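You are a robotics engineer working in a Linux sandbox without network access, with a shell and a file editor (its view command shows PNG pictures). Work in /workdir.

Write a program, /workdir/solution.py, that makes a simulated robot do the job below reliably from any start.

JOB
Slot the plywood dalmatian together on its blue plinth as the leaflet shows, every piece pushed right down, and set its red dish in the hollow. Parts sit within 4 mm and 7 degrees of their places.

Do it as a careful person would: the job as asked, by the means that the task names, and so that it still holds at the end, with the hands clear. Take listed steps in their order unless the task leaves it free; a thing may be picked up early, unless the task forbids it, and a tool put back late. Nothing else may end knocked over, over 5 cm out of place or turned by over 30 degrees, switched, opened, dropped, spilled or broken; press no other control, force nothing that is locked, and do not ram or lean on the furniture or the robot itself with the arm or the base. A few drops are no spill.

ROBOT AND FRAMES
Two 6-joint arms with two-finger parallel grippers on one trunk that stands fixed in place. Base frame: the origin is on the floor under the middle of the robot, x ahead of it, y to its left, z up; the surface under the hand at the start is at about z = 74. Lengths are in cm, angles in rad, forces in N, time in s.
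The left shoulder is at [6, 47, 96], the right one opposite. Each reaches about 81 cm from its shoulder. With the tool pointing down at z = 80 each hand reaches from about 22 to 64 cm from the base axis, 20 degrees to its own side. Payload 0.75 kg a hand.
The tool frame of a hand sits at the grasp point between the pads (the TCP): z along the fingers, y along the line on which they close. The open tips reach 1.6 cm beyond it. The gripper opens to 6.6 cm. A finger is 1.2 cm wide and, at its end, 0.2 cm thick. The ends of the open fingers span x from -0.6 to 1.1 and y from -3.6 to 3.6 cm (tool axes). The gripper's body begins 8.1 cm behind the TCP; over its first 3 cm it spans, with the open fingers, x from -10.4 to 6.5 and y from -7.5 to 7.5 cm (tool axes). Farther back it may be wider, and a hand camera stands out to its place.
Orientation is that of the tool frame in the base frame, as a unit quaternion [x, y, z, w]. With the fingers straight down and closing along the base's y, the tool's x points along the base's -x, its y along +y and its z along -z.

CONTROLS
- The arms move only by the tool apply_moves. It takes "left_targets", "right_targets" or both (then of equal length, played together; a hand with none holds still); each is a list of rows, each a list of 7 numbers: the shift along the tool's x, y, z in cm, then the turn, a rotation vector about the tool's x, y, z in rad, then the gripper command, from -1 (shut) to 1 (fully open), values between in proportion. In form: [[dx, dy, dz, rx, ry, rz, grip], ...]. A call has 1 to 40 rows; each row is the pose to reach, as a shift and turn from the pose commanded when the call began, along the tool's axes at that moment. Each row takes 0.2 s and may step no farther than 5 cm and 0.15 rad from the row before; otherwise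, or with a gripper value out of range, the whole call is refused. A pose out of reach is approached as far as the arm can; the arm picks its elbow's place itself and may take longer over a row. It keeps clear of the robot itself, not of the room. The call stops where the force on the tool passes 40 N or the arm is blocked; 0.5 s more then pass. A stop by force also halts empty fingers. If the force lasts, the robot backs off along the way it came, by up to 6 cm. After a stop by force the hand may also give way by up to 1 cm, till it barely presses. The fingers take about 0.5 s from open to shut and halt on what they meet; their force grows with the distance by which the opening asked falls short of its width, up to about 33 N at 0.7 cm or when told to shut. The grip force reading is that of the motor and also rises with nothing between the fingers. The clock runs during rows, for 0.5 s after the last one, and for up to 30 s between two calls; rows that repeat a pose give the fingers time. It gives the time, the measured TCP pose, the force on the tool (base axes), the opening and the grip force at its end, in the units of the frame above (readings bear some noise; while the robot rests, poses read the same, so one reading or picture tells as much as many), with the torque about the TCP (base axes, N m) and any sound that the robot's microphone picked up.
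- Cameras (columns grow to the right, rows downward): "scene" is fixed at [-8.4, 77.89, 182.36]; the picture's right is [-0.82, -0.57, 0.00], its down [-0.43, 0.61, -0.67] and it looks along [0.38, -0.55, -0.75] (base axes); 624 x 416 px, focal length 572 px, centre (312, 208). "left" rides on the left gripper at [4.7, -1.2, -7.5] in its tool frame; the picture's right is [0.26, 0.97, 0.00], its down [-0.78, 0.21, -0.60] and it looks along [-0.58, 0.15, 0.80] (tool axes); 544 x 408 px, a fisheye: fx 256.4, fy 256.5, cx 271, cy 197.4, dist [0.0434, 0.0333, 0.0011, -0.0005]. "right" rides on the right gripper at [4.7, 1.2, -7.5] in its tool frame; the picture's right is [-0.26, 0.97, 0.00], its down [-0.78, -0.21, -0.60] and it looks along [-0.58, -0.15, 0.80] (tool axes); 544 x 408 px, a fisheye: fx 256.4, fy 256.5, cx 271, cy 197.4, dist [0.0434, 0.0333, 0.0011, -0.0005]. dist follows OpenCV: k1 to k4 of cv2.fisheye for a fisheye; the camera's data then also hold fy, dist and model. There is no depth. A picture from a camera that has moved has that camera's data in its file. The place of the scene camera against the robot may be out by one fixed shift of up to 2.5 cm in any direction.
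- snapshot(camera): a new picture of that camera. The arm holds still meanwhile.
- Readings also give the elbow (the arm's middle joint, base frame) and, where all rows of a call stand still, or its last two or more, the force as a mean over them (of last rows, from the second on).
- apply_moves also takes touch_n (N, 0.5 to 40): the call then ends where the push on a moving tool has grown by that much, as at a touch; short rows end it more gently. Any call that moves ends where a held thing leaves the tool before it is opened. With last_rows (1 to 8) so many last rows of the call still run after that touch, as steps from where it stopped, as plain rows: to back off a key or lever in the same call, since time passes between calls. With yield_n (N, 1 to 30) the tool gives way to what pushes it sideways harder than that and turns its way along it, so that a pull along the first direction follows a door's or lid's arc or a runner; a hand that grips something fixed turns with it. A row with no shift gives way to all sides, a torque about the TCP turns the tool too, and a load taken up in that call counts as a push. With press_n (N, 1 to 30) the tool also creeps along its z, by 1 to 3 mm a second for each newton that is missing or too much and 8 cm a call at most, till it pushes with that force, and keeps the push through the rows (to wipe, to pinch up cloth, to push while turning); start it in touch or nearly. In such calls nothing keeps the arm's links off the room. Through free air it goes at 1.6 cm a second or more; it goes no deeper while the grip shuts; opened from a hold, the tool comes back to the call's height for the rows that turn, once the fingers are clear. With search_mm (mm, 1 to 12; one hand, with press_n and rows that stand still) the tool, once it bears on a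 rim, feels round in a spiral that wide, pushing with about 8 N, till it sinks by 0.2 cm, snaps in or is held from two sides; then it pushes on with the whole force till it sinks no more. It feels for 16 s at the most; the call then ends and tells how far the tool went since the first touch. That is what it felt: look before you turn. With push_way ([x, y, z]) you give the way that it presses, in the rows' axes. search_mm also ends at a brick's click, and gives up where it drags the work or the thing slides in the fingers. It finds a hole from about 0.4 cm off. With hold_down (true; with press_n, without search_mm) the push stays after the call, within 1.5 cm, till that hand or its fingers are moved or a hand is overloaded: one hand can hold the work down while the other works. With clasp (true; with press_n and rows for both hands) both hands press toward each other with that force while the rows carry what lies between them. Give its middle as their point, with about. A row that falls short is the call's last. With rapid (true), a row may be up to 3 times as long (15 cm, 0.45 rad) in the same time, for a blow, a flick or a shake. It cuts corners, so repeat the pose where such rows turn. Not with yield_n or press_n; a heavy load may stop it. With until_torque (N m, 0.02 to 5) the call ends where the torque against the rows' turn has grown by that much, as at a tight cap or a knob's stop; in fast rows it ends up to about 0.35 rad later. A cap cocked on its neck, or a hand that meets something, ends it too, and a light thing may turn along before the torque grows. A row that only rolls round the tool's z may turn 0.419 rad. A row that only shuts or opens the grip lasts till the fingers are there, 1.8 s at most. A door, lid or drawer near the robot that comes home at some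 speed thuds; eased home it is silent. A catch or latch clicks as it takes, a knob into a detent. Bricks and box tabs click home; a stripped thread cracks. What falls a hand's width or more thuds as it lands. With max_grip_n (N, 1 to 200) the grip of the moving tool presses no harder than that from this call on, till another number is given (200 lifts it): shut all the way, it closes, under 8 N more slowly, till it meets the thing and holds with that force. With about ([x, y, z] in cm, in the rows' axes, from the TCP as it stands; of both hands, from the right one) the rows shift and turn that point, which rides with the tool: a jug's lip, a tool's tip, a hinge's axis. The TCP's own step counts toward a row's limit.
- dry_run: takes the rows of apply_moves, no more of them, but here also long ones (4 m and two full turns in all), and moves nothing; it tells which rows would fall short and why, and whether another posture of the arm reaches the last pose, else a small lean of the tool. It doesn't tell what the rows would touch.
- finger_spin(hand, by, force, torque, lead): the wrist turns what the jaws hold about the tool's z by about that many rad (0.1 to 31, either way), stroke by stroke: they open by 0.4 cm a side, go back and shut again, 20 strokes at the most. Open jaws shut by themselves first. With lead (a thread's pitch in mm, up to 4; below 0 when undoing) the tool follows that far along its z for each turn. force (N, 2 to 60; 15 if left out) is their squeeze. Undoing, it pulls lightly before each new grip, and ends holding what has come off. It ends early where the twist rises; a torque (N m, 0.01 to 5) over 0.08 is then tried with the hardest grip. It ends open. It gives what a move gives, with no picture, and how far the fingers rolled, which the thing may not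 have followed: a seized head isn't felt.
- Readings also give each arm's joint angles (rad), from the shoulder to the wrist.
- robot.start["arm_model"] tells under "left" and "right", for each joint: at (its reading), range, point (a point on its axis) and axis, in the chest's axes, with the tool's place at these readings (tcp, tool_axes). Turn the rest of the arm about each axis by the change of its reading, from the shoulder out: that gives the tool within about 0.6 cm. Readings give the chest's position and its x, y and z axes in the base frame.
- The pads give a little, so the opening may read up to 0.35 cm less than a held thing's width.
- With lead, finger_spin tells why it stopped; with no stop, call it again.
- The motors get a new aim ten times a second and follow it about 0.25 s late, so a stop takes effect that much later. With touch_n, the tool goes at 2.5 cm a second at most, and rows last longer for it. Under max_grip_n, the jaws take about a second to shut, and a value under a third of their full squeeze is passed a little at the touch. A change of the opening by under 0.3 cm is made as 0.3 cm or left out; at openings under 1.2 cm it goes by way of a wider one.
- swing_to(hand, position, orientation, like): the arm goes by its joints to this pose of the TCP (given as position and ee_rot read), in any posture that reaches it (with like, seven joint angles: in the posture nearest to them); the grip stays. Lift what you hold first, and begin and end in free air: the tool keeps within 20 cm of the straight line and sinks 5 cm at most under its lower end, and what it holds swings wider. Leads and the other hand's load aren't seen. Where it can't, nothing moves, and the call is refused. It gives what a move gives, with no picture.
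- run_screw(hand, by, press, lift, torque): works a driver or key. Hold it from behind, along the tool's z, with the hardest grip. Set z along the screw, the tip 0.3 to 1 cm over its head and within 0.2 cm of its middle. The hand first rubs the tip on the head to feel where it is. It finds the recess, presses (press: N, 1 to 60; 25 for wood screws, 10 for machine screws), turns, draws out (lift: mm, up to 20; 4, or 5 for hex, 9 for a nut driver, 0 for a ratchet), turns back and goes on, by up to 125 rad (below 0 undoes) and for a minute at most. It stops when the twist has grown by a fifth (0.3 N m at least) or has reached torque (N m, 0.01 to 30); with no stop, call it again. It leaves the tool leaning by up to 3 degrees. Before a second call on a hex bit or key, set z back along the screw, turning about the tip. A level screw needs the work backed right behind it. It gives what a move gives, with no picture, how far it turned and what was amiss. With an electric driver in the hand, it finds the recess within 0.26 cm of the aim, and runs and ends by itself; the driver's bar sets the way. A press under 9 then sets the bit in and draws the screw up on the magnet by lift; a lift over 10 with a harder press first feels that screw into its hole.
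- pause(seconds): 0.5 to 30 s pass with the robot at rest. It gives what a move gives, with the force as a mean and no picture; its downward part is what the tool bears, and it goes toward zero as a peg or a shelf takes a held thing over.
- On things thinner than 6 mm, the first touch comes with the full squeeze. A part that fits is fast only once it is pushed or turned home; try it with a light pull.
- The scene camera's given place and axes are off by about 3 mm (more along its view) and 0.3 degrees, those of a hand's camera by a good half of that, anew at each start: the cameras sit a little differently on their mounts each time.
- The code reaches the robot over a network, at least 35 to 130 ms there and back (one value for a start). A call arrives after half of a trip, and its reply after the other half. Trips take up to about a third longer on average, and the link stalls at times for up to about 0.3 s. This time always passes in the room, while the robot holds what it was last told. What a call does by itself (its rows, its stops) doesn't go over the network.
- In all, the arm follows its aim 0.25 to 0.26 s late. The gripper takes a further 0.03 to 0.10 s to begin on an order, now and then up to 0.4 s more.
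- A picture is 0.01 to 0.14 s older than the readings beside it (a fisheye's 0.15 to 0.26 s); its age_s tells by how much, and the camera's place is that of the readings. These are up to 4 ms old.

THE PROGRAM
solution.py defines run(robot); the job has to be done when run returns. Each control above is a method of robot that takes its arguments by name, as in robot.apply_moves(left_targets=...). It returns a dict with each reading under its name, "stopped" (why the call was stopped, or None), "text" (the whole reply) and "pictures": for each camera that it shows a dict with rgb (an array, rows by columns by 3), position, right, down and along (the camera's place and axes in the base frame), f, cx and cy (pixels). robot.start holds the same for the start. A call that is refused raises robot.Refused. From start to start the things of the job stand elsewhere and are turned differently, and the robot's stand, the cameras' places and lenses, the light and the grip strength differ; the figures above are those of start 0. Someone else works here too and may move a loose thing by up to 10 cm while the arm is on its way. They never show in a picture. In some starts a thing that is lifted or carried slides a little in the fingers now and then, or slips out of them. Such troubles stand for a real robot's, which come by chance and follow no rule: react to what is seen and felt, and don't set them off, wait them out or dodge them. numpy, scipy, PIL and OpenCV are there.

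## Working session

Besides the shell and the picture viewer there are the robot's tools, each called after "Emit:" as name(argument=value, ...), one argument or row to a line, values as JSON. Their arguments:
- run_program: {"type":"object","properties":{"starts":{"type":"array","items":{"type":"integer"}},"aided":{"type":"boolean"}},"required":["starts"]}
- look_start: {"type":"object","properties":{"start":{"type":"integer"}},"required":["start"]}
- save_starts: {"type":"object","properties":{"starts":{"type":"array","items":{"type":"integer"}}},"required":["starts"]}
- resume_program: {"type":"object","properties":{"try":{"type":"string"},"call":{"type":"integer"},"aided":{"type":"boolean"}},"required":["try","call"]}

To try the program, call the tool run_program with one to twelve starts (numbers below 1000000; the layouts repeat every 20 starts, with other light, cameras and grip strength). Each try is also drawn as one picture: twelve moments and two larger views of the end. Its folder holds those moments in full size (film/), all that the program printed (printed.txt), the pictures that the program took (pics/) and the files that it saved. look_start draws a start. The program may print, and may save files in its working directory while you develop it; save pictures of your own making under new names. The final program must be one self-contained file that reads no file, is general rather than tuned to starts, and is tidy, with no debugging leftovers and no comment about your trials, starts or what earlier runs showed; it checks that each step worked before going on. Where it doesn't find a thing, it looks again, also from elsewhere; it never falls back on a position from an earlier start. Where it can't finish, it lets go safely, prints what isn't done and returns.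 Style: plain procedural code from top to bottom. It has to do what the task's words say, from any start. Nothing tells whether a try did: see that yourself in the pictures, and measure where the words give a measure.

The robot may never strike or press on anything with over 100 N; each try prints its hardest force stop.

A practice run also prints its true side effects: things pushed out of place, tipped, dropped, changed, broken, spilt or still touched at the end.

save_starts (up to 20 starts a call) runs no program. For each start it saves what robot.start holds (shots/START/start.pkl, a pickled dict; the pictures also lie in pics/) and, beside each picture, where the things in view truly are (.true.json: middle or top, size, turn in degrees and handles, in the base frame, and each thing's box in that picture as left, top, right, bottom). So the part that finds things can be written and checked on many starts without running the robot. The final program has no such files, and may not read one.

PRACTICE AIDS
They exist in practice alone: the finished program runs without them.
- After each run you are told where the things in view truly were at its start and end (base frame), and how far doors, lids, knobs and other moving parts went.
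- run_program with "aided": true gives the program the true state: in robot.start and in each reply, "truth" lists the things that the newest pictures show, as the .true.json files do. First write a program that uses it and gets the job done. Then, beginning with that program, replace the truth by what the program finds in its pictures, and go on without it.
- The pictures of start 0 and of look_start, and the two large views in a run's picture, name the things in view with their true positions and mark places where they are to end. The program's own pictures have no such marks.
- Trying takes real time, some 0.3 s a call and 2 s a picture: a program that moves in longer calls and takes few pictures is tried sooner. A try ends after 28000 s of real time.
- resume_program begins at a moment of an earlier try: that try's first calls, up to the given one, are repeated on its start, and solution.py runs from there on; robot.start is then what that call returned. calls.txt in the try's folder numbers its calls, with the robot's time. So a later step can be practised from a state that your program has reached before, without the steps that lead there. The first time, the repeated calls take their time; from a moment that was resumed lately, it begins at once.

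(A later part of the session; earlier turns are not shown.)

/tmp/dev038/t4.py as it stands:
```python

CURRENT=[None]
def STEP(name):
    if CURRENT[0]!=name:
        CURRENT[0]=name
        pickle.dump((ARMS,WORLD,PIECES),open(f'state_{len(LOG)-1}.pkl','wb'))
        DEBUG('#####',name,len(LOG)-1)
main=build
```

```bash
cd /workdir/dev; wc -l p*.py t4.py tlog.py; cat mk.sh; sed -n 1,330p p8_build.py
```

```text
    11 p0_head.py
   357 p1_vision.py
    76 p2_arm.py
   181 p3_parts.py
   112 p4_motion.py
   305 p5_world.py
   275 p6_plan.py
   215 p7_push.py
   740 p8_build.py
    17 pushes.py
     8 t4.py
    41 tlog.py
  2338 total
cd /workdir/dev; cat p0_head.py p1_vision.py p2_arm.py p3_parts.py p4_motion.py p5_world.py p6_plan.py $(ls p7_*.py 2>/dev/null) p8_build.py tlog.py $1 > ../solution.py; python3 -m py_compile ../solution.py


# ---------------------------------------------------------------- looking

SLOT_PLAY = np.r_[0.1, 0.05, 0.05, np.radians([1.0, 0.5, 0.7])]
SEAT_PLAY = np.r_[0.04, 0.04, 0.04, np.radians([0.8, 1.5, 0.6])]
NECK_PLAY = np.r_[0.04, 0.04, 0.04, np.radians([1.4, 1.5, 1.4])]
UNSEATED = np.r_[0.12, 0.4, 0.12, np.radians([1.5, 3, 2])]
TILTED = np.r_[0.12, 0.12, 0.2, np.radians([3, 3, 0.2])]
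TRUST = np.array([0.8, 0.5, 0.8, 0.8, 1, 0.6])
PINCH = pose((0.4, 0, 0.8))

# How a held piece is sought: from which pose, sunk and swung how far, within what level shift, drop and turn,
# and at what handicap.
SLIDES = [('pose', 0, 0, 0.1, 0.1, 1.5, 0), ('grasped', 0, 0, 0.1, 0.1, 1.5, 0.02),
          ('grasped', 0.35, 0, 0.08, 0.2, 2, 0.03), ('grasped', 0.7, 0, 0.08, 0.2, 2, 0.04),
          ('pose', 0, 0, 0.1, 0.1, 6, 0.08), ('pose', 0, 0, 0.15, 0.5, 6, 0.12), ('pose', 0, 0, 0.8, 0.8, 12, 0.18),
          ('grasped', 0, -40, 0.5, 0.5, 7.5, 0.18), ('grasped', 0, 40, 0.5, 0.5, 7.5, 0.18)]

# Places from which the left hand overlooks the table, with its swing and tilt; the right hand mirrors them.
VIEWPOINTS = [((38, 32, 104), 0, -10), ((30, 14, 103), -30, 10), ((36, 4, 100), -50, 15), ((40, 14, 102), 10, -5),
              ((30, 36, 108), 10, 10), ((28, 22, 110), -10, 10), ((44, 30, 108), -30, -5), ((30, 8, 108), -20, 0)]


def other_hand(hand):
    return 'right' if hand == 'left' else 'left'


def park(robot, hand):
    approach(robot, hand, leaning((24, -38 * SENSE[hand], 104), 180, 0), 5)


def take_turn(robot, hand):
    """Gives this hand the table to itself."""
    park(robot, other_hand(hand))
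    WORLD['hand'] = hand


def look_round(robot, hand, viewpoints):
    """Views from one place after another, with the hand and its load above everything on the table."""
    take_turn(robot, hand)
    side, top = -SENSE[hand], cloud_now()[:, 2].max()
    for (x, y, z), swing, tilt in viewpoints:
        T = leaning((x, side * y, z), 180 + side * swing, tilt)
        load = [cloud_of([(name, T @ PIECES[name]['pose'])])[:-1, 2].min() for name in pieces_on(hand)]
        travel(robot, hand, within_reach(hand, raised(T, max(0, top + 3 - min(load + [z - 2])))))
        yield take_view(robot, hand)


def sight(view, board):
    return bool(board in WORLD['known'] and register(view, board)) or detect(view, board)


def find(robot, hand, board):
    """Searches for a board that isn't where it was expected. Tells whether it was found."""
    DEBUG('FIND', board, WORLD['x'][BLOCK[board]] * (1, 1, 57.3))
    loosen(board, 0.5, 2)
    for looker in (hand, other_hand(hand)) if board == 'plinth' else (hand,):
        for view in look_round(robot, looker, VIEWPOINTS[board == 'plinth':]):
            if sight(view, board):
                DEBUG('FOUND', view, WORLD['x'][BLOCK[board]] * (1, 1, 57.3))
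                return True
    return False


def regain(robot, hand, board, rise):
    """Lifts the hand clear and looks for the board from there, then from elsewhere. Tells whether it was found."""
    travel(robot, hand, within_reach(hand, raised(tool_now(hand), rise)))
    return sight(take_view(robot, hand), board) or find(robot, hand, board)


def survey(robot):
    """Finds the plinth, the racks and the table's ends. Tells whether all were found."""
    views = []
    for viewpoints in (VIEWPOINTS[:4], VIEWPOINTS[4:], VIEWPOINTS):
        for hand in HANDS:
            for view in look_round(robot, hand, viewpoints):
                views.append(view)
                for board in (hand + ' rack', 'plinth'):
                    sight(view, board)
        if len(WORLD['known']) == len(BOARDS):
            find_table_ends(views)
            DEBUG('survey', WORLD['x'][24:].reshape(3, 3) * (1, 1, 57.3), WORLD['front'], WORLD['back'])
            return True
    return False


def see_held(view, name, slides=SLIDES):
    """Fits the held piece to the view and keeps its pose in the hand. Tells whether it was found.

    It is sought as it was last seen and as it was grasped, then lower and farther off, which takes better evidence,
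    and if it hardly shows at all, swung round between the pads.
    """
    hand, piece = view['hand'], PIECES[name]
    names = things(hands=[hand])
    k, bodies, tool, best = names.index(name), bodies_of(names), tool_now(hand), (0, None)
    level = tool @ PINCH @ pose(rotation=turn('y', np.degrees(np.arctan2(-tool[2, 0], -tool[2, 2]))))
    for start, sunk, swing, across, down, degrees, handicap in slides:
        if best[0] > (0.3 if swing else 0.97 - handicap):
            break
        bodies[k] = (bodies[k][0], level @ pose((0, 0, sunk), turn('y', swing)) @ inv(level) @ tool @ piece[start])
        sigma = np.r_[across, 0.1, down, np.radians([2 if name == 'dish' else 0.5, degrees, 0.5])]
        result = fit(view, camera_now(hand), np.zeros(6), bodies, [k], [(level, [k], sigma)], degrees > 2 or down > 0.3)
        result['handicap'] = handicap + swing  # DEBUG
        best = max(best, (share_found(result, [k], 12) - handicap, result), key=lambda item: item[0])
    DEBUG('  held', view, best[1] or result, (best[1] or result)['handicap'], best[0], best[0] > 0.5 and gap(piece['grasped'], inv(tool) @ best[1]['bodies'][k][1]))
    if best[0] > 0.5:
        piece['pose'] = inv(tool) @ best[1]['bodies'][k][1]
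    return best[0] > 0.5


def slide(name):
    """How far the held piece has slid between the pads since its pose in them was last sure."""
    moved = apply(PIECES[name]['grasped'] @ inv(PIECES[name]['pose']), FINGERTIP) - FINGERTIP
    return np.hypot(moved[0], moved[2])


def see_face(robot, name):
    """Holds the piece up to the other hand's camera, since its own sees it edge on. Tells whether it has turned."""
    hand, piece, shape = hand_for(name), PIECES[name], SHAPES[kind_of(name)]
    looker, side, middle = other_hand(hand), -SENSE[hand], pose((shape['low'] + shape['high']) / 2)
    spot = np.array([38, 10 * side, cloud_now()[:, 2].max() + 9])
    T = pose(rotation=turn('z', 180 - bearing_of(tool_now(hand)[:3, 0]))) @ tool_now(hand)
    travel(robot, hand, within_reach(hand, pose(spot - (T @ piece['pose'] @ middle)[:3, 3]) @ T))
    ARMS[looker]['grip'], frame = FULL_OPENING, pose_of(name) @ middle
    travel(robot, looker, leaning(frame[:3, 3] + (0, -15 * side, 12), 180 + 90 * side, 31))
    view, camera, names = take_view(robot, looker), camera_now(looker), things(hands=[hand])
    view['free'] &= free_pixels(view['picture'], inv(tool_now(hand)) @ camera, ARMS[hand]['opening'])
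    k = names.index(name)
    result = fit(view, camera, np.zeros(6), bodies_of(names), [k], [(frame, [k], spread(0.8, (1, 1, 7)))])
    turned = np.degrees(gap(frame, result['bodies'][k][1] @ middle)[5]) * (share_found(result, [k]) > 0.55)
    DEBUG('FACE', name, view, result, gap(frame, result['bodies'][k][1] @ middle), gap(piece['grasped'], piece['pose']), slide(name))
    FACES.append(dict(i=len(LOG) - 1, name=name, tool=tool_now(hand), camera=camera_now(looker), piece=dict(piece), names=names, poses=[pose_of(n) for n in names], mounts={h: ARMS[h]['mount'] for h in HANDS}, openings={h: ARMS[h]['opening'] for h in HANDS}, world=(WORLD['front'], WORLD['back'])))  # DEBUG
    piece['pose'] = piece['pose'] @ middle @ pose(rotation=turn('z', turned)) @ inv(middle)
    see_held(take_view(robot, hand), name, [('pose', 0, 0, 0.4, 0.4, 0.3, 0)])
    piece['grasped'] = piece['pose']
    park(robot, looker)
    return abs(turned) > 1.5


def off_seat(name, T):
    """Shift and turn of a piece at T from its seat, in its own axes at its joints."""
    return gap(PIECES[name]['seat'] @ joint_frame(name), T @ joint_frame(name))


def keep_pose(name, T, trust):
    """Notes how a piece stands on the plinth. A small offset is trusted only so far, and none is below the seat."""
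    off = off_seat(name, T)
    off *= trust if np.linalg.norm(off[:3]) < 0.55 else 1
    up = 2 if name == 'dish' else 1
    off[up] = max(off[up], 0)
    PIECES[name]['pose'] = PIECES[name]['seat'] @ joint_frame(name) @ nudge(off) @ inv(joint_frame(name))


def off_goal(name, board, goal):
    """How far each of the piece's joints is from the goal, in the board's axes."""
    return apply(inv(board_pose(board)) @ pose_of(name), joint_points(name)) - apply(goal, joint_points(name))


def misfit(name):
    """How far a piece stands above or beside its seat, as a share of what the job allows.

    The seats of the bone and the ears go with the head.
    """
    seat, head = PIECES[name]['seat'], PIECES['head']
    if STEPS[name][2] == ('head',):
        seat = head['pose'] @ inv(head['seat']) @ seat
    off = off_goal(name, 'plinth', seat)
    off[:, 2] = np.maximum(off[:, 2], 0)
    turned = gap(seat, PIECES[name]['pose'])[3:5 if name == 'dish' else 6]
    return max(np.linalg.norm(off, axis=1).max() / 0.4, np.linalg.norm(turned) / np.radians(7))


def fault(name):
    """A piece's misfit; for the head also how far off it would carry the bone and the ears."""
    if name != 'head':
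        return misfit(name)
    off = apply(PIECES[name]['pose'], HEAD_SLOTS) - apply(PIECES[name]['seat'], HEAD_SLOTS)
    return max(misfit(name), np.linalg.norm(off / (0.5, 0.33, 0.55), axis=1).max())


def play_of(name):
    return TILTED if name == 'dish' else UNSEATED if is_set(name) else SLOT_PLAY


def see_board(view, board, watched=(), doubtful=None):
    """Fits a board and the pieces on it and keeps how they stand. Gives the fit or None.

    A piece that doesn't show where it should is searched for by itself, sooner if it is watched.
    The fit also gives, for each piece, its pose on the board and the share of its edges that was found.
    """
    slack = {name: NECK_PLAY if name in ('collar', 'head') else SEAT_PLAY
             for name in STEPS if board == 'plinth' and is_set(name)}
    slack.update({doubtful: play_of(doubtful)} if doubtful else {})
    result = register(view, board, slack)
    if result is None:
        return None
    bodies, result['found'], result['poses'] = result['bodies'], {}, {}
    for name in slack:
        k, trust = result['names'].index(name), 1 if name == doubtful else TRUST
        found, clear = share_found(result, [k], 12), result['count'][k] > 40
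        for wider in (1, 3):
            if found < (0.7 if name in watched else 0.45 * clear):
                group = loose_group(result['names'], name, bodies[k][1], play_of(name) * wider)
                trial = fit(view, result['camera'], np.zeros(6), bodies, group[1], [group])
                DEBUG('   refit', name, found, wider, share_found(trial, [k], 12), gap(bodies[k][1] @ joint_frame(name), trial['bodies'][k][1] @ joint_frame(name)))
                if share_found(trial, [k], 25) > max(found + 0.05 * (1 + wider), 0.55 + 0.03 * wider):
                    bodies, found, trust = trial['bodies'], share_found(trial, [k], 25), 1
        result['found'][name], result['poses'][name] = found, inv(result['board']) @ bodies[k][1]
        piece = PIECES[name]
        if found > 0.5 and is_set(name):
            keep_pose(name, result['poses'][name], trust)
            piece['amiss'] = fault(name) > piece['allowed'] + 0.15
            if piece['amiss'] and piece['done']: DEBUG('  AMISS', name, view, found, off_seat(name, piece['pose']))
        elif found > 0.5:
            piece['pose'] = result['poses'][name]
        elif clear and found < 0.35:
            piece['amiss'] = True
            DEBUG('  AMISS', name, view, found, result['count'][k])
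    return result


def inspect(robot, name):
    """Looks at a piece from above its grip and from either side, till it shows well. Tells whether it is there.

    How high a set plywood piece stands shows only from the side.
    """
    hand, board, grip = hand_for(name), PIECES[name]['on'], PIECES[name]['grip']
    looks = [(0, 0, 0.62), (1, 5 * SENSE[hand], 0.58), (2, -5 * SENSE[hand], 0.55), (0, 0, 0.4)]
    for rise, aside, least in looks[is_set(name) and name != 'dish':]:
        take_turn(robot, hand)
        ARMS[hand]['grip'] = FULL_OPENING if name == 'dish' else 2.4
        T = clear_above(hand, pose_of(name) @ grip @ pose((0, aside, 0)), lift_clear(name, grip) + rise)
        approach(robot, hand, T, 2.2)
        view = take_view(robot, hand)
        if board == 'table':
            if spot_dish(view):
                return True
            continue
        result = see_board(view, board, [name], name)
        DEBUG('placed' if board == 'plinth' else 'rack', view, result, result and result['found'][name], result and board == 'plinth' and off_seat(name, result['poses'][name]))
        if result and result['found'][name] > least:
            return True
        if result is None:
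            find(robot, hand, board)
    return False


# ---------------------------------------------------------------- pushing the plinth

def plinth_place():
    return WORLD['x'][BLOCK['plinth']].copy()


def push(robot, hand, stroke, stance):
    """Makes one push with the shut fingertips and sees where the plinth went. Tells whether it was seen."""
    take_turn(robot, hand)
    planned, ARMS[hand]['grip'] = plinth_place(), 0
    travel(robot, hand, stroke_path(planned, stroke, stance)[0])
    if not see_board(take_view(robot, hand), 'plinth'):
        if not find(robot, hand, 'plinth'):
            return False
        if np.abs((plinth_place() - planned) * (1, 1, 15)).max() > 1.5:
            return True
        take_turn(robot, hand)
        travel(robot, hand, stroke_path(plinth_place(), stroke, stance)[0])
    before = plinth_place()
    start, *along, back = stroke_path(before, stroke, stance)[1:-1]
    if go(robot, hand, start, 1.0, touch_n=18):
        settle(robot, hand, start, [FINGERTIP], 0.3, 3)
    if np.linalg.norm(apply(start, FINGERTIP) - apply(tool_now(hand), FINGERTIP)) < 0.9:
        shove(robot, hand, [joints_to(hand, T) for T in along])
        done = np.argmin([np.linalg.norm(gap(T, tool_now(hand))[:3]) for T in along]) / (len(along) - 1) * stroke[1]
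        loosen('plinth', 0.2 + 0.06 * done, 1 + 0.6 * done, shifted(before, slide_of(stroke[0], done)))
    off = pose(back[:3, 3] - along[-1][:3, 3]) @ tool_now(hand)
    follow(robot, hand, [joints_to(hand, T) for T in (tool_now(hand), off, raised(off, 3))], free=False)
    seen = regain(robot, hand, 'plinth', 9)
    moved = np.linalg.norm((plinth_place() - before)[:2]) > 0.3 * stroke[1]
    PLAN['barred'] = [] if moved else PLAN['barred'] + [(hand, stroke[0])]
    DEBUG('PUSH', len(LOG) - 1, hand, stroke, [k for k, s in enumerate(STANCES) if s is stance], before * (1, 1, 57.3), slide_of(*stroke) * (1, 1, 57.3), np.r_[turn('z', -57.3 * before[2])[:2, :2] @ (plinth_place() - before)[:2], 57.3 * (plinth_place() - before)[2]], leeway(plinth_place()[None]))
    return seen


def arrange(robot, name):
    """Pushes the plinth to where this piece and the later ones can be set. Gives the way to set it, or None."""
    names, fresh = list(STEPS)[list(STEPS).index(name):], False
    for _ in range(40):
        if name not in PLAN.get('before', ()) or np.abs(PLAN['racks'] - WORLD['x'][RACK_BLOCKS]).max() > 1.5:
            plan_pushes(names)
            fresh = True
        chosen = next_push(name, WORLD['hand'])
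        if not fresh and (chosen or best_way(name) is None):
            PLAN.clear()
        elif chosen is None:
            break
        elif not push(robot, *chosen):
            return None
    return best_way(name)


# ---------------------------------------------------------------- taking and setting a piece

# How low the pieces are pressed that overhang the legs, where a firm push would tip the dog or its head.
LIGHT_PRESS = {'collar': -0.2, 'rump': -0.2, 'tail': -0.2, 'head': -0.2, 'bone': 0.15, 'ears': 0.1}

# Offsets from the seen place of a slot, along the piece and across it, to be tried in turn when it catches on a rim.
AIMS = [(0, 0), (0, 0), (-0.2, 0), (0.2, 0), (0, 0.13), (0, -0.13), (-0.38, 0), (0.38, 0),
        (-0.15, 0.2), (0.15, -0.2), (-0.15, -0.2), (0.15, 0.2)]


def holding(name):
    arm = ARMS[hand_for(name)]
    return arm['grip'] == 0 and arm['opening'] > (3 if name == 'dish' else 0.15)


def clearing(name):
    """An opening that lets go of the piece without touching its neighbours."""
    if name == 'dish':
        return 5.8
    return 1.3 if 'rib' in name or ('legs' in name and is_set('backbone')) else 2.0


def grasp(robot, name):
    """Comes down on the piece and shuts the fingers. Tells whether they hold it."""
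    hand, piece, tip = hand_for(name), PIECES[name], pose(FINGERTIP)
    at, grip = pose_of(name), piece['grip'] @ pose((0, -ARMS[hand]['midplane'], 0))
    T = leaned_in(hand, at @ grip)
    above = within_reach(hand, raised(T, lift_clear(name, grip)))
    approach(robot, hand, above, 2.7)
    settle(robot, hand, above, [FINGERTIP], 0.45, 2)
```

```bash
cd /workdir/dev; sed -n 330,740p p8_build.py
```

```text
    settle(robot, hand, above, [FINGERTIP], 0.45, 2)
    if go(robot, hand, T, 1.0):
        settle(robot, hand, T, [FINGERTIP], 0.15)
    DEBUG('at grip', gap(at @ grip, tool_now(hand)))
    if np.abs(gap(T @ tip, tool_now(hand) @ tip)[:3]).max() < 0.6:
        set_grip(robot, hand, 0, max_grip_n=20 if name == 'dish' else 200)
        if piece['on'] in BOARDS:
            loosen(piece['on'], 0.2, 0.6)
        if holding(name):
            # The pads draw the piece to their middle and turn it parallel to them.
            off = gap(at @ grip @ tip, tool_now(hand) @ tip) * (1, 0, 1, 0, 1, 0)
            held = inv(grip @ tip @ nudge(off) @ inv(tip))
            piece.update(on=hand, pose=held, grasped=held, done=False)
            return True
    DEBUG('NO GRASP', ARMS[hand]['opening'])
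    set_grip(robot, hand, clearing(name))
    go(robot, hand, above, 1.0, free=False)
    return False


def pick(robot, name):
    """Lifts the piece out of its slot and sees how it sits in the fingers. Tells whether it has slid far in them."""
    hand, piece = hand_for(name), PIECES[name]
    if not grasp(robot, name):
        return False
    for _ in range(2):
        go(robot, hand, raised(tool_now(hand), 2.5), 0.6, free=False)
        DEBUG('opening', ARMS[hand]['opening'])
        if not (holding(name) and see_held(take_view(robot, hand), name)):
            return False
        if slide(name) < 0.85:
            if name != 'dish':
                ARMS[hand]['midplane'] = apply(piece['pose'] @ piece['grip'], FINGERTIP)[1]
            return False
    return True


def tool_for(name, board, goal, height=0.0):
    """The tool's pose that has the held piece this high above the goal, a pose on the board."""
    return raised(board_pose(board) @ goal @ inv(PIECES[name]['pose']), height)


def held_points(name):
    return apply(PIECES[name]['pose'], joint_points(name))


def receivers_of(name, board):
    return STEPS[name][2] if board == 'plinth' else ()


def rims_of(name, board):
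    return JOINTS[kind_of(name)][1] if board == 'plinth' else [1.2]


def past_rims(name, board):
    """The height under which a piece has surely passed all rims."""
    return min(rims_of(name, board)[-1] - 0.23, 0.9 if 'legs' in name else 0.7)


def lowest(name, board):
    return LIGHT_PRESS.get(name, -0.5) if board == 'plinth' else -0.5


def can_set(name, board, seat):
    """Whether the hand still holds the piece, and so that it has the reach and the room to set it there."""
    hand, others = hand_for(name), cloud_now()
    tools = [tool_for(name, board, seat, height) for height in (0, rims_of(name, board)[0] + 0.35)]
    turned = np.linalg.norm(gap(PIECES[name]['grip'], inv(PIECES[name]['pose']))[3:])
    return (holding(name) and turned < np.radians(25 if board == 'plinth' else 60)
            and arm_room(hand, tools[0], others) > -0.5 and spare_reach(hand, np.array(tools)).min() > -0.3)


def aim(robot, name, board, seat, most_misfit=1.6):
    """Looks at the held piece and at what it slots into. Gives its seat as that now stands, or None."""
    hand, receivers = hand_for(name), receivers_of(name, board)
    if not holding(name):
        return None
    view = take_view(robot, hand)
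    see_held(view, name)
    result = see_board(view, board, receivers)
    if result is None:
        DEBUG('  dog None', view)
        return None
    if not can_set(name, board, seat):
        DEBUG('  CANNOT SET', view)
        return None
    if any(PIECES[other]['amiss'] and (result['found'][other] < 0.5 or misfit(other) > most_misfit)
           for other in receivers):
        DEBUG('  RECEIVER AMISS', view)
        return None
    shifts = [apply(result['poses'][other] @ inv(PIECES[other]['seat']), point) - point
              for other, point in zip(receivers, apply(seat, joint_points(name)))]
    DEBUG('  dog', view, result, np.array(shifts).ravel()[:, None].T, off_goal(name, board, seat).ravel()[:, None].T, [round(float(result['found'][o]),2) for o in receivers])
    return pose(np.minimum(np.mean(shifts, 0), (np.inf, np.inf, 0))) @ seat if shifts else seat


def off_aim(name, goal, offset):
    """The goal, shifted level by an offset along the held piece and across it."""
    return pose(np.r_[(goal @ inv(PIECES[name]['pose']))[:2, :2] @ offset, 0]) @ goal


def lower(robot, name, board, goal, top, bottom):
    """Lowers the held piece step by step. Gives the height at which it caught on something, or None."""
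    hand, reached = hand_for(name), top
    most_force = 4.0 if len(receivers_of(name, board)) == 1 else 5.5
    for height in np.linspace(top, bottom, int(np.ceil((top - bottom) / 0.85)) + 1)[1:]:
        for attempt in range(3):
            before = reached
            target = np.clip(reached - 0.9, lowest(name, board) - 0.3, height) if attempt else height
            glide(robot, hand, tool_for(name, board, goal, target), held_points(name), free=False)
            if attempt or name == 'backbone':
                see_held(take_view(robot, hand), name)
            reached = off_goal(name, board, goal)[:, 2].max()
            DEBUG('down', target, off_goal(name, board, goal).ravel()[:, None].T, FORCE(hand))
            if reached < height + 0.25 or ARMS[hand]['force'][2] > most_force or (attempt and reached > before - 0.2):
                break
        if reached > height + 0.25 or not holding(name):
            return reached
    return None


def feel_round(robot, hand):
    """Presses the held thing lightly on the rim that it stands on, and feels round until it sinks."""
    arm = ARMS[hand]
    reply = robot.apply_moves(**{hand + '_targets': [[0, 0, 0, 0, 0, 0, -1]] * 2}, press_n=6, search_mm=4,
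                              push_way=(-arm['read'][2, :3]).tolist())
    note_readings(reply)
    forget_command(arm)
    if not reply['stopped']:
        # The spiral leaves the command off to one side; a stop at a touch brings it back to the hand.
        go(robot, hand, raised(tool_now(hand), -1.5), 0.3, free=False, touch_n=2)


def press_home(robot, name, board, goal, height):
    glide(robot, hand_for(name), tool_for(name, board, goal, height), held_points(name), free=False)
    DEBUG('press', off_goal(name, board, goal).ravel()[:, None].T, FORCE(hand_for(name)))


def ease_off(robot, name, board, seat, goal):
    """Takes the load off the piece, so that neither it nor the hand springs aside when the fingers open.

    What it is slotted into goes back sideways from where it is now, the goal, to its own seat.
    """
    hand, points = hand_for(name), held_points(name)
    aside = np.clip(off_goal(name, board, goal)[:, 1].mean(), -0.25, 0.25) if receivers_of(name, board) else 0
    goal = pose((goal[0, 3] - seat[0, 3], aside, 0)) @ seat
    eased = tool_for(name, board, goal, off_goal(name, board, goal)[:, 2].max() + 0.12)
    glide(robot, hand, eased, points, free=False)
    settle(robot, hand, eased, points, 0.1, 4, free=False)
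    DEBUG('relaxed', off_goal(name, board, goal).ravel()[:, None].T, FORCE(hand))


def has_slid(name):
    return name != 'dish' and slide(name) > 0.18


def feed(robot, name, board, seat):
    """Feeds the held piece past one rim after the other and presses it home. Tells whether it may be let go."""
    hand, piece, rims = hand_for(name), PIECES[name], rims_of(name, board)
    travel(robot, hand, within_reach(hand, tool_for(name, board, seat, rims[0] + 2.2)))
    goal, height = aim(robot, name, board, seat), rims[0] + 0.35
    if goal is None or has_slid(name) or np.abs(off_goal(name, board, goal)[:, :2]).max() > 3:
        return False
    glide(robot, hand, tool_for(name, board, goal, height), held_points(name))
    while piece['misses'] < len(AIMS):
        goal = aim(robot, name, board, seat, 0.95 if height < rims[0] else 1.6)
        if goal is None or (has_slid(name) and (height > rims[0] or piece['misses'] > 1)):
            return False
        goal = off_aim(name, goal, AIMS[piece['misses']])
        settle(robot, hand, tool_for(name, board, goal, height), held_points(name), 0.09, 5, hop=0.7)
        DEBUG('settled', height, off_goal(name, board, goal).ravel()[:, None].T, len(LOG))
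        below = max([rim + 0.3 for rim in rims if rim + 0.7 < height] + [0])
        caught = lower(robot, name, board, goal, height, max(below, lowest(name, board)))
        if caught is None and below > 0:
            height = below
            continue
        low = max(past_rims(name, board), rims[-1] - 0.7 if name != 'backbone' or piece['misses'] > 1 else 0)
        if name == 'dish' and caught is not None and caught > low and holding(name):
            feel_round(robot, hand)
            DEBUG('FELT', caught, off_goal(name, board, goal).mean(0))
            caught = off_goal(name, board, goal)[:, 2].mean()
        if caught is None or caught < low:
            press_home(robot, name, board, goal, lowest(name, board))
            seen = aim(robot, name, board, seat, np.inf)
            gone = seen is None and any(PIECES[other]['amiss'] for other in receivers_of(name, board))
            goal = goal if seen is None else seen
            if gone or not holding(name) or np.abs(off_goal(name, board, goal)[:, :2]).max() > 0.55:
                DEBUG('BESIDE')
                return False
            caught = off_goal(name, board, goal)[:, 2].max()
            if caught < low:
                ease_off(robot, name, board, seat, goal)
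                return True
            DEBUG('NOT HOME', caught)
        DEBUG('MISS', caught)
        piece['misses'], height = piece['misses'] + 1, max(caught, rims[-1]) + 0.35
        glide(robot, hand, tool_for(name, board, goal, height), held_points(name), hop=0.7, free=False)
        if piece['misses'] == 5:
            break
    return False


def let_go(robot, name, board, seat):
    """Opens the fingers and draws them up off the piece."""
    hand, grip = hand_for(name), inv(PIECES[name]['pose'])
    set_grip(robot, hand, clearing(name))
    PIECES[name].update(on=board, pose=seat, amiss=False)
    go(robot, hand, raised(tool_now(hand), lift_clear(name, grip) + 1), 0.7, free=False)


def set_on(robot, name, board, seat):
    """Slots the held piece into the plinth or its rack and lets go. Tells whether it went in."""
    hand, piece = hand_for(name), PIECES[name]
    piece['misses'] = 0
    for _ in range(5):
        if piece['misses'] == len(AIMS) or not can_set(name, board, seat):
            break
        take_turn(robot, hand)
        if feed(robot, name, board, seat):
            let_go(robot, name, board, seat)
            return True
        if not (holding(name) and regain(robot, hand, board, 7)):
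            break
        if (has_slid(name) or (piece['misses'] == 5 and name != 'dish')) and see_face(robot, name):
            piece['misses'] = min(piece['misses'], 1)
    return False


def put_back(robot, name):
    """Returns the held piece to its rack. If it won't go into its slot, it is set down on it."""
    hand = hand_for(name)
    rack, place = hand + ' rack', racked(hand + ' rack', name)
    DEBUG('PUT BACK', name)
    if set_on(robot, name, rack, place):
        return
    if holding(name):
        T = leaned_in(hand, board_pose(rack) @ place @ PIECES[name]['grip'])
        travel(robot, hand, within_reach(hand, raised(T, 5)))
        go(robot, hand, T, 0.5, free=False, touch_n=7)
        let_go(robot, name, rack, place)
    DEBUG('LOST', name, len(LOG), tool_now(hand)[:3, 3])
    PIECES[name]['on'] = None


# ---------------------------------------------------------------- the job

def fetch(robot, name):
    """Readies the plinth for a piece and lifts the piece from its rack. Tells whether the arm can get it there."""
    piece, way = PIECES[name], arrange(robot, name)
    DEBUG('=====', name, way and (way['tilt'], round(float(way['reach']), 1), way['grip'][:3, 3]), LAST['clock'], len(LOG))
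    if way is None:
        return False
    piece.update(grip=way['grip'], seat=way['seat'])
    if not inspect(robot, name):
        piece['on'] = None
    elif spare_reach(hand_for(name), pose_of(name) @ way['grip']) > -2 and pick(robot, name):
        put_back(robot, name)
    return True


def set_upright(robot, name, press):
    """Pinches a set piece and brings it, with what it carries, squarely to its seat."""
    hand, piece, seat = hand_for(name), PIECES[name], PIECES[name]['seat']
    stack, load = next(with_load(base) for base in STEPS if name in with_load(base)), with_load(name)[1:]
    aside = (apply(piece['pose'] @ piece['grip'], FINGERTIP) - apply(seat @ piece['grip'], FINGERTIP))[1]
    if not grasp(robot, name):
        return
    for other in load:
        PIECES[other].update(on=hand, pose=piece['pose'] @ inv(seat) @ PIECES[other]['seat'])
    if press:
        press_home(robot, name, 'plinth', seat, -0.3)
    for _ in range(2):
        aim(robot, name, 'plinth', seat)
        # What leans springs back a little, so it is taken a little past upright.
        T = tool_for(name, 'plinth', pose((0, -0.3 * aside, 0)) @ seat, 0.1)
        settle(robot, hand, T, held_points(name), 0.08, free=False)
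        DEBUG('upright', off_goal(name, 'plinth', seat).ravel()[:, None].T, aside)
    for other in set(stack) - {name}:
        PIECES[other].update(on='plinth', pose=PIECES[other]['seat'])
    let_go(robot, name, 'plinth', seat)


def feel_in(robot, name):
    """Pinches a piece that has come up with others standing on it, and feels it back down into its slots."""
    hand, seat = hand_for(name), PIECES[name]['seat']
    height = off_goal(name, 'plinth', seat)[:, 2].max() + 0.2
    if not grasp(robot, name):
        return
    for offset in AIMS[1:]:
        goal = off_aim(name, seat, offset)
        settle(robot, hand, tool_for(name, 'plinth', goal, height), held_points(name), 0.09, 5, free=False)
        caught = lower(robot, name, 'plinth', goal, height, 0)
        if caught is None or caught < max(height - 0.7, 0.5):
            break
    ease_off(robot, name, 'plinth', seat, seat)
    let_go(robot, name, 'plinth', seat)
    for other in pieces_on('plinth'):
        PIECES[other]['pose'] = PIECES[other]['seat']


def straighten(robot, name):
    """Pushes a piece on the plinth squarely down, or lifts it if it stands on a rim. Tells whether that can be done."""
    piece, grip = PIECES[name], regrip(name)
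    height = off_goal(name, 'plinth', piece['seat'])[:, 2].max()
    lift = name in ('dish', 'bone') or height > past_rims(name, 'plinth')
    DEBUG('STRAIGHTEN', name, off_seat(name, piece['pose']), fault(name), lift, grip is not None and grip[:3, 3])
    if grip is None:
        return False
    piece['grip'] = grip
    set_grip(robot, hand_for(name), clearing(name))
    if (lift or 'legs' in name) and any(name in STEPS[other][2] for other in pieces_on('plinth')):
        feel_in(robot, name)
    elif lift:
        pick(robot, name)
    else:
        set_upright(robot, name, height > 0.12)
    return True


def recover(robot, name):
    """Looks for a lost piece in its seat, then in its rack, or for the dish all round. Tells whether it was found."""
    piece, rack = PIECES[name], hand_for(name) + ' rack'
    piece.update(on='plinth', pose=piece['seat'])
    if inspect(robot, name):
        return True
    piece['on'] = None
    if name != 'dish':
        piece.update(on=rack, pose=racked(rack, name))
        if not inspect(robot, name):
            piece['on'] = None
    elif any(spot_dish(view) for hand in HANDS[::-1] for view in look_round(robot, hand, VIEWPOINTS)):
        for board, place in (('plinth', piece['seat']), (rack, racked(rack, name))):
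            if np.linalg.norm((board_pose(board) @ place - pose_of(name))[:3, 3] * (1, 1, 0.7)) < 1:
                piece.update(on=board, pose=place)
    piece['done'] &= piece['on'] is None
    return piece['on'] is not None


def advance(robot, name):
    """Does the next thing that a piece needs. Tells whether there was anything left to try."""
    piece = PIECES[name]
    if piece['on'] is None:
        return recover(robot, name)
    if piece['on'] in (*RACKS, 'table'):
        return fetch(robot, name)
    if piece['on'] in HANDS:
        if not set_on(robot, name, 'plinth', piece['seat']):
            put_back(robot, name)
        elif STEPS[name][2] == ('head',):
            PIECES['head']['amiss'] = True
    elif not inspect(robot, name):
        piece['on'] = None
    elif fault(name) < piece['allowed']:
        piece.update(pose=piece['seat'], done=True, amiss=False)
    else:
        piece.update(allowed=min(piece['allowed'] + 0.1, 0.85), amiss=True)
        return straighten(robot, name)
    return True


def undone():
    return [name for name in STEPS if PIECES[name]['amiss'] or not PIECES[name]['done']]


def assemble(robot):
    """Works through the leaflet, going back to any piece that has been disturbed since it was set."""
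    passed_over = set()
    while set(undone()) - passed_over:
        name = (pieces_on('left') + pieces_on('right') + [name for name in undone() if name not in passed_over])[0]
        piece = PIECES[name]
        STEP(name)  # DEBUG
        piece['tries'] += 1
        if (piece['tries'] > 20 and piece['on'] not in HANDS) or not advance(robot, name):
            DEBUG('FAILED', name, piece['on'], piece['done'])
            if not (piece['done'] or is_set(name)):
                return
            piece.update(on='plinth', pose=piece['seat'], done=True, amiss=True)
            passed_over.add(name)


def review(robot):
    """Looks the dog over from both sides; if it doesn't show, each piece is in doubt. Tells whether all is well."""
    DEBUG('##### review', len(LOG) - 1)
    fits = [see_board(view, 'plinth') for hand in HANDS for view in look_round(robot, hand, VIEWPOINTS[1:3])]
    for result in fits: DEBUG('review', result, result and {n: (round(float(result['found'][n]), 2), round(float(fault(n)), 1)) for n in result['found']})
    if not any(fits):
        for piece in PIECES.values():
            piece['amiss'] = True
    return not undone()


def build(robot):
    start_arms(robot.start)
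    start_world()
    try:
        if survey(robot):
            assemble(robot)
            for _ in range(3):
                if not all(piece['done'] for piece in PIECES.values()) or review(robot):
                    break
                assemble(robot)
        else:
            print('Not found:', ', '.join(board for board in BOARDS if board not in WORLD['known']))
    except robot.Refused as refusal:
        print('The robot refused a move:', refusal)
    for name in pieces_on('left') + pieces_on('right'):
        put_back(robot, name)
    for hand in HANDS:
        park(robot, hand)
    print('Not done: ' + ', '.join(undone()) if undone() else 'The dog is built and its dish is set.')
    DEBUG('DONE', undone(), LAST['clock'])
```

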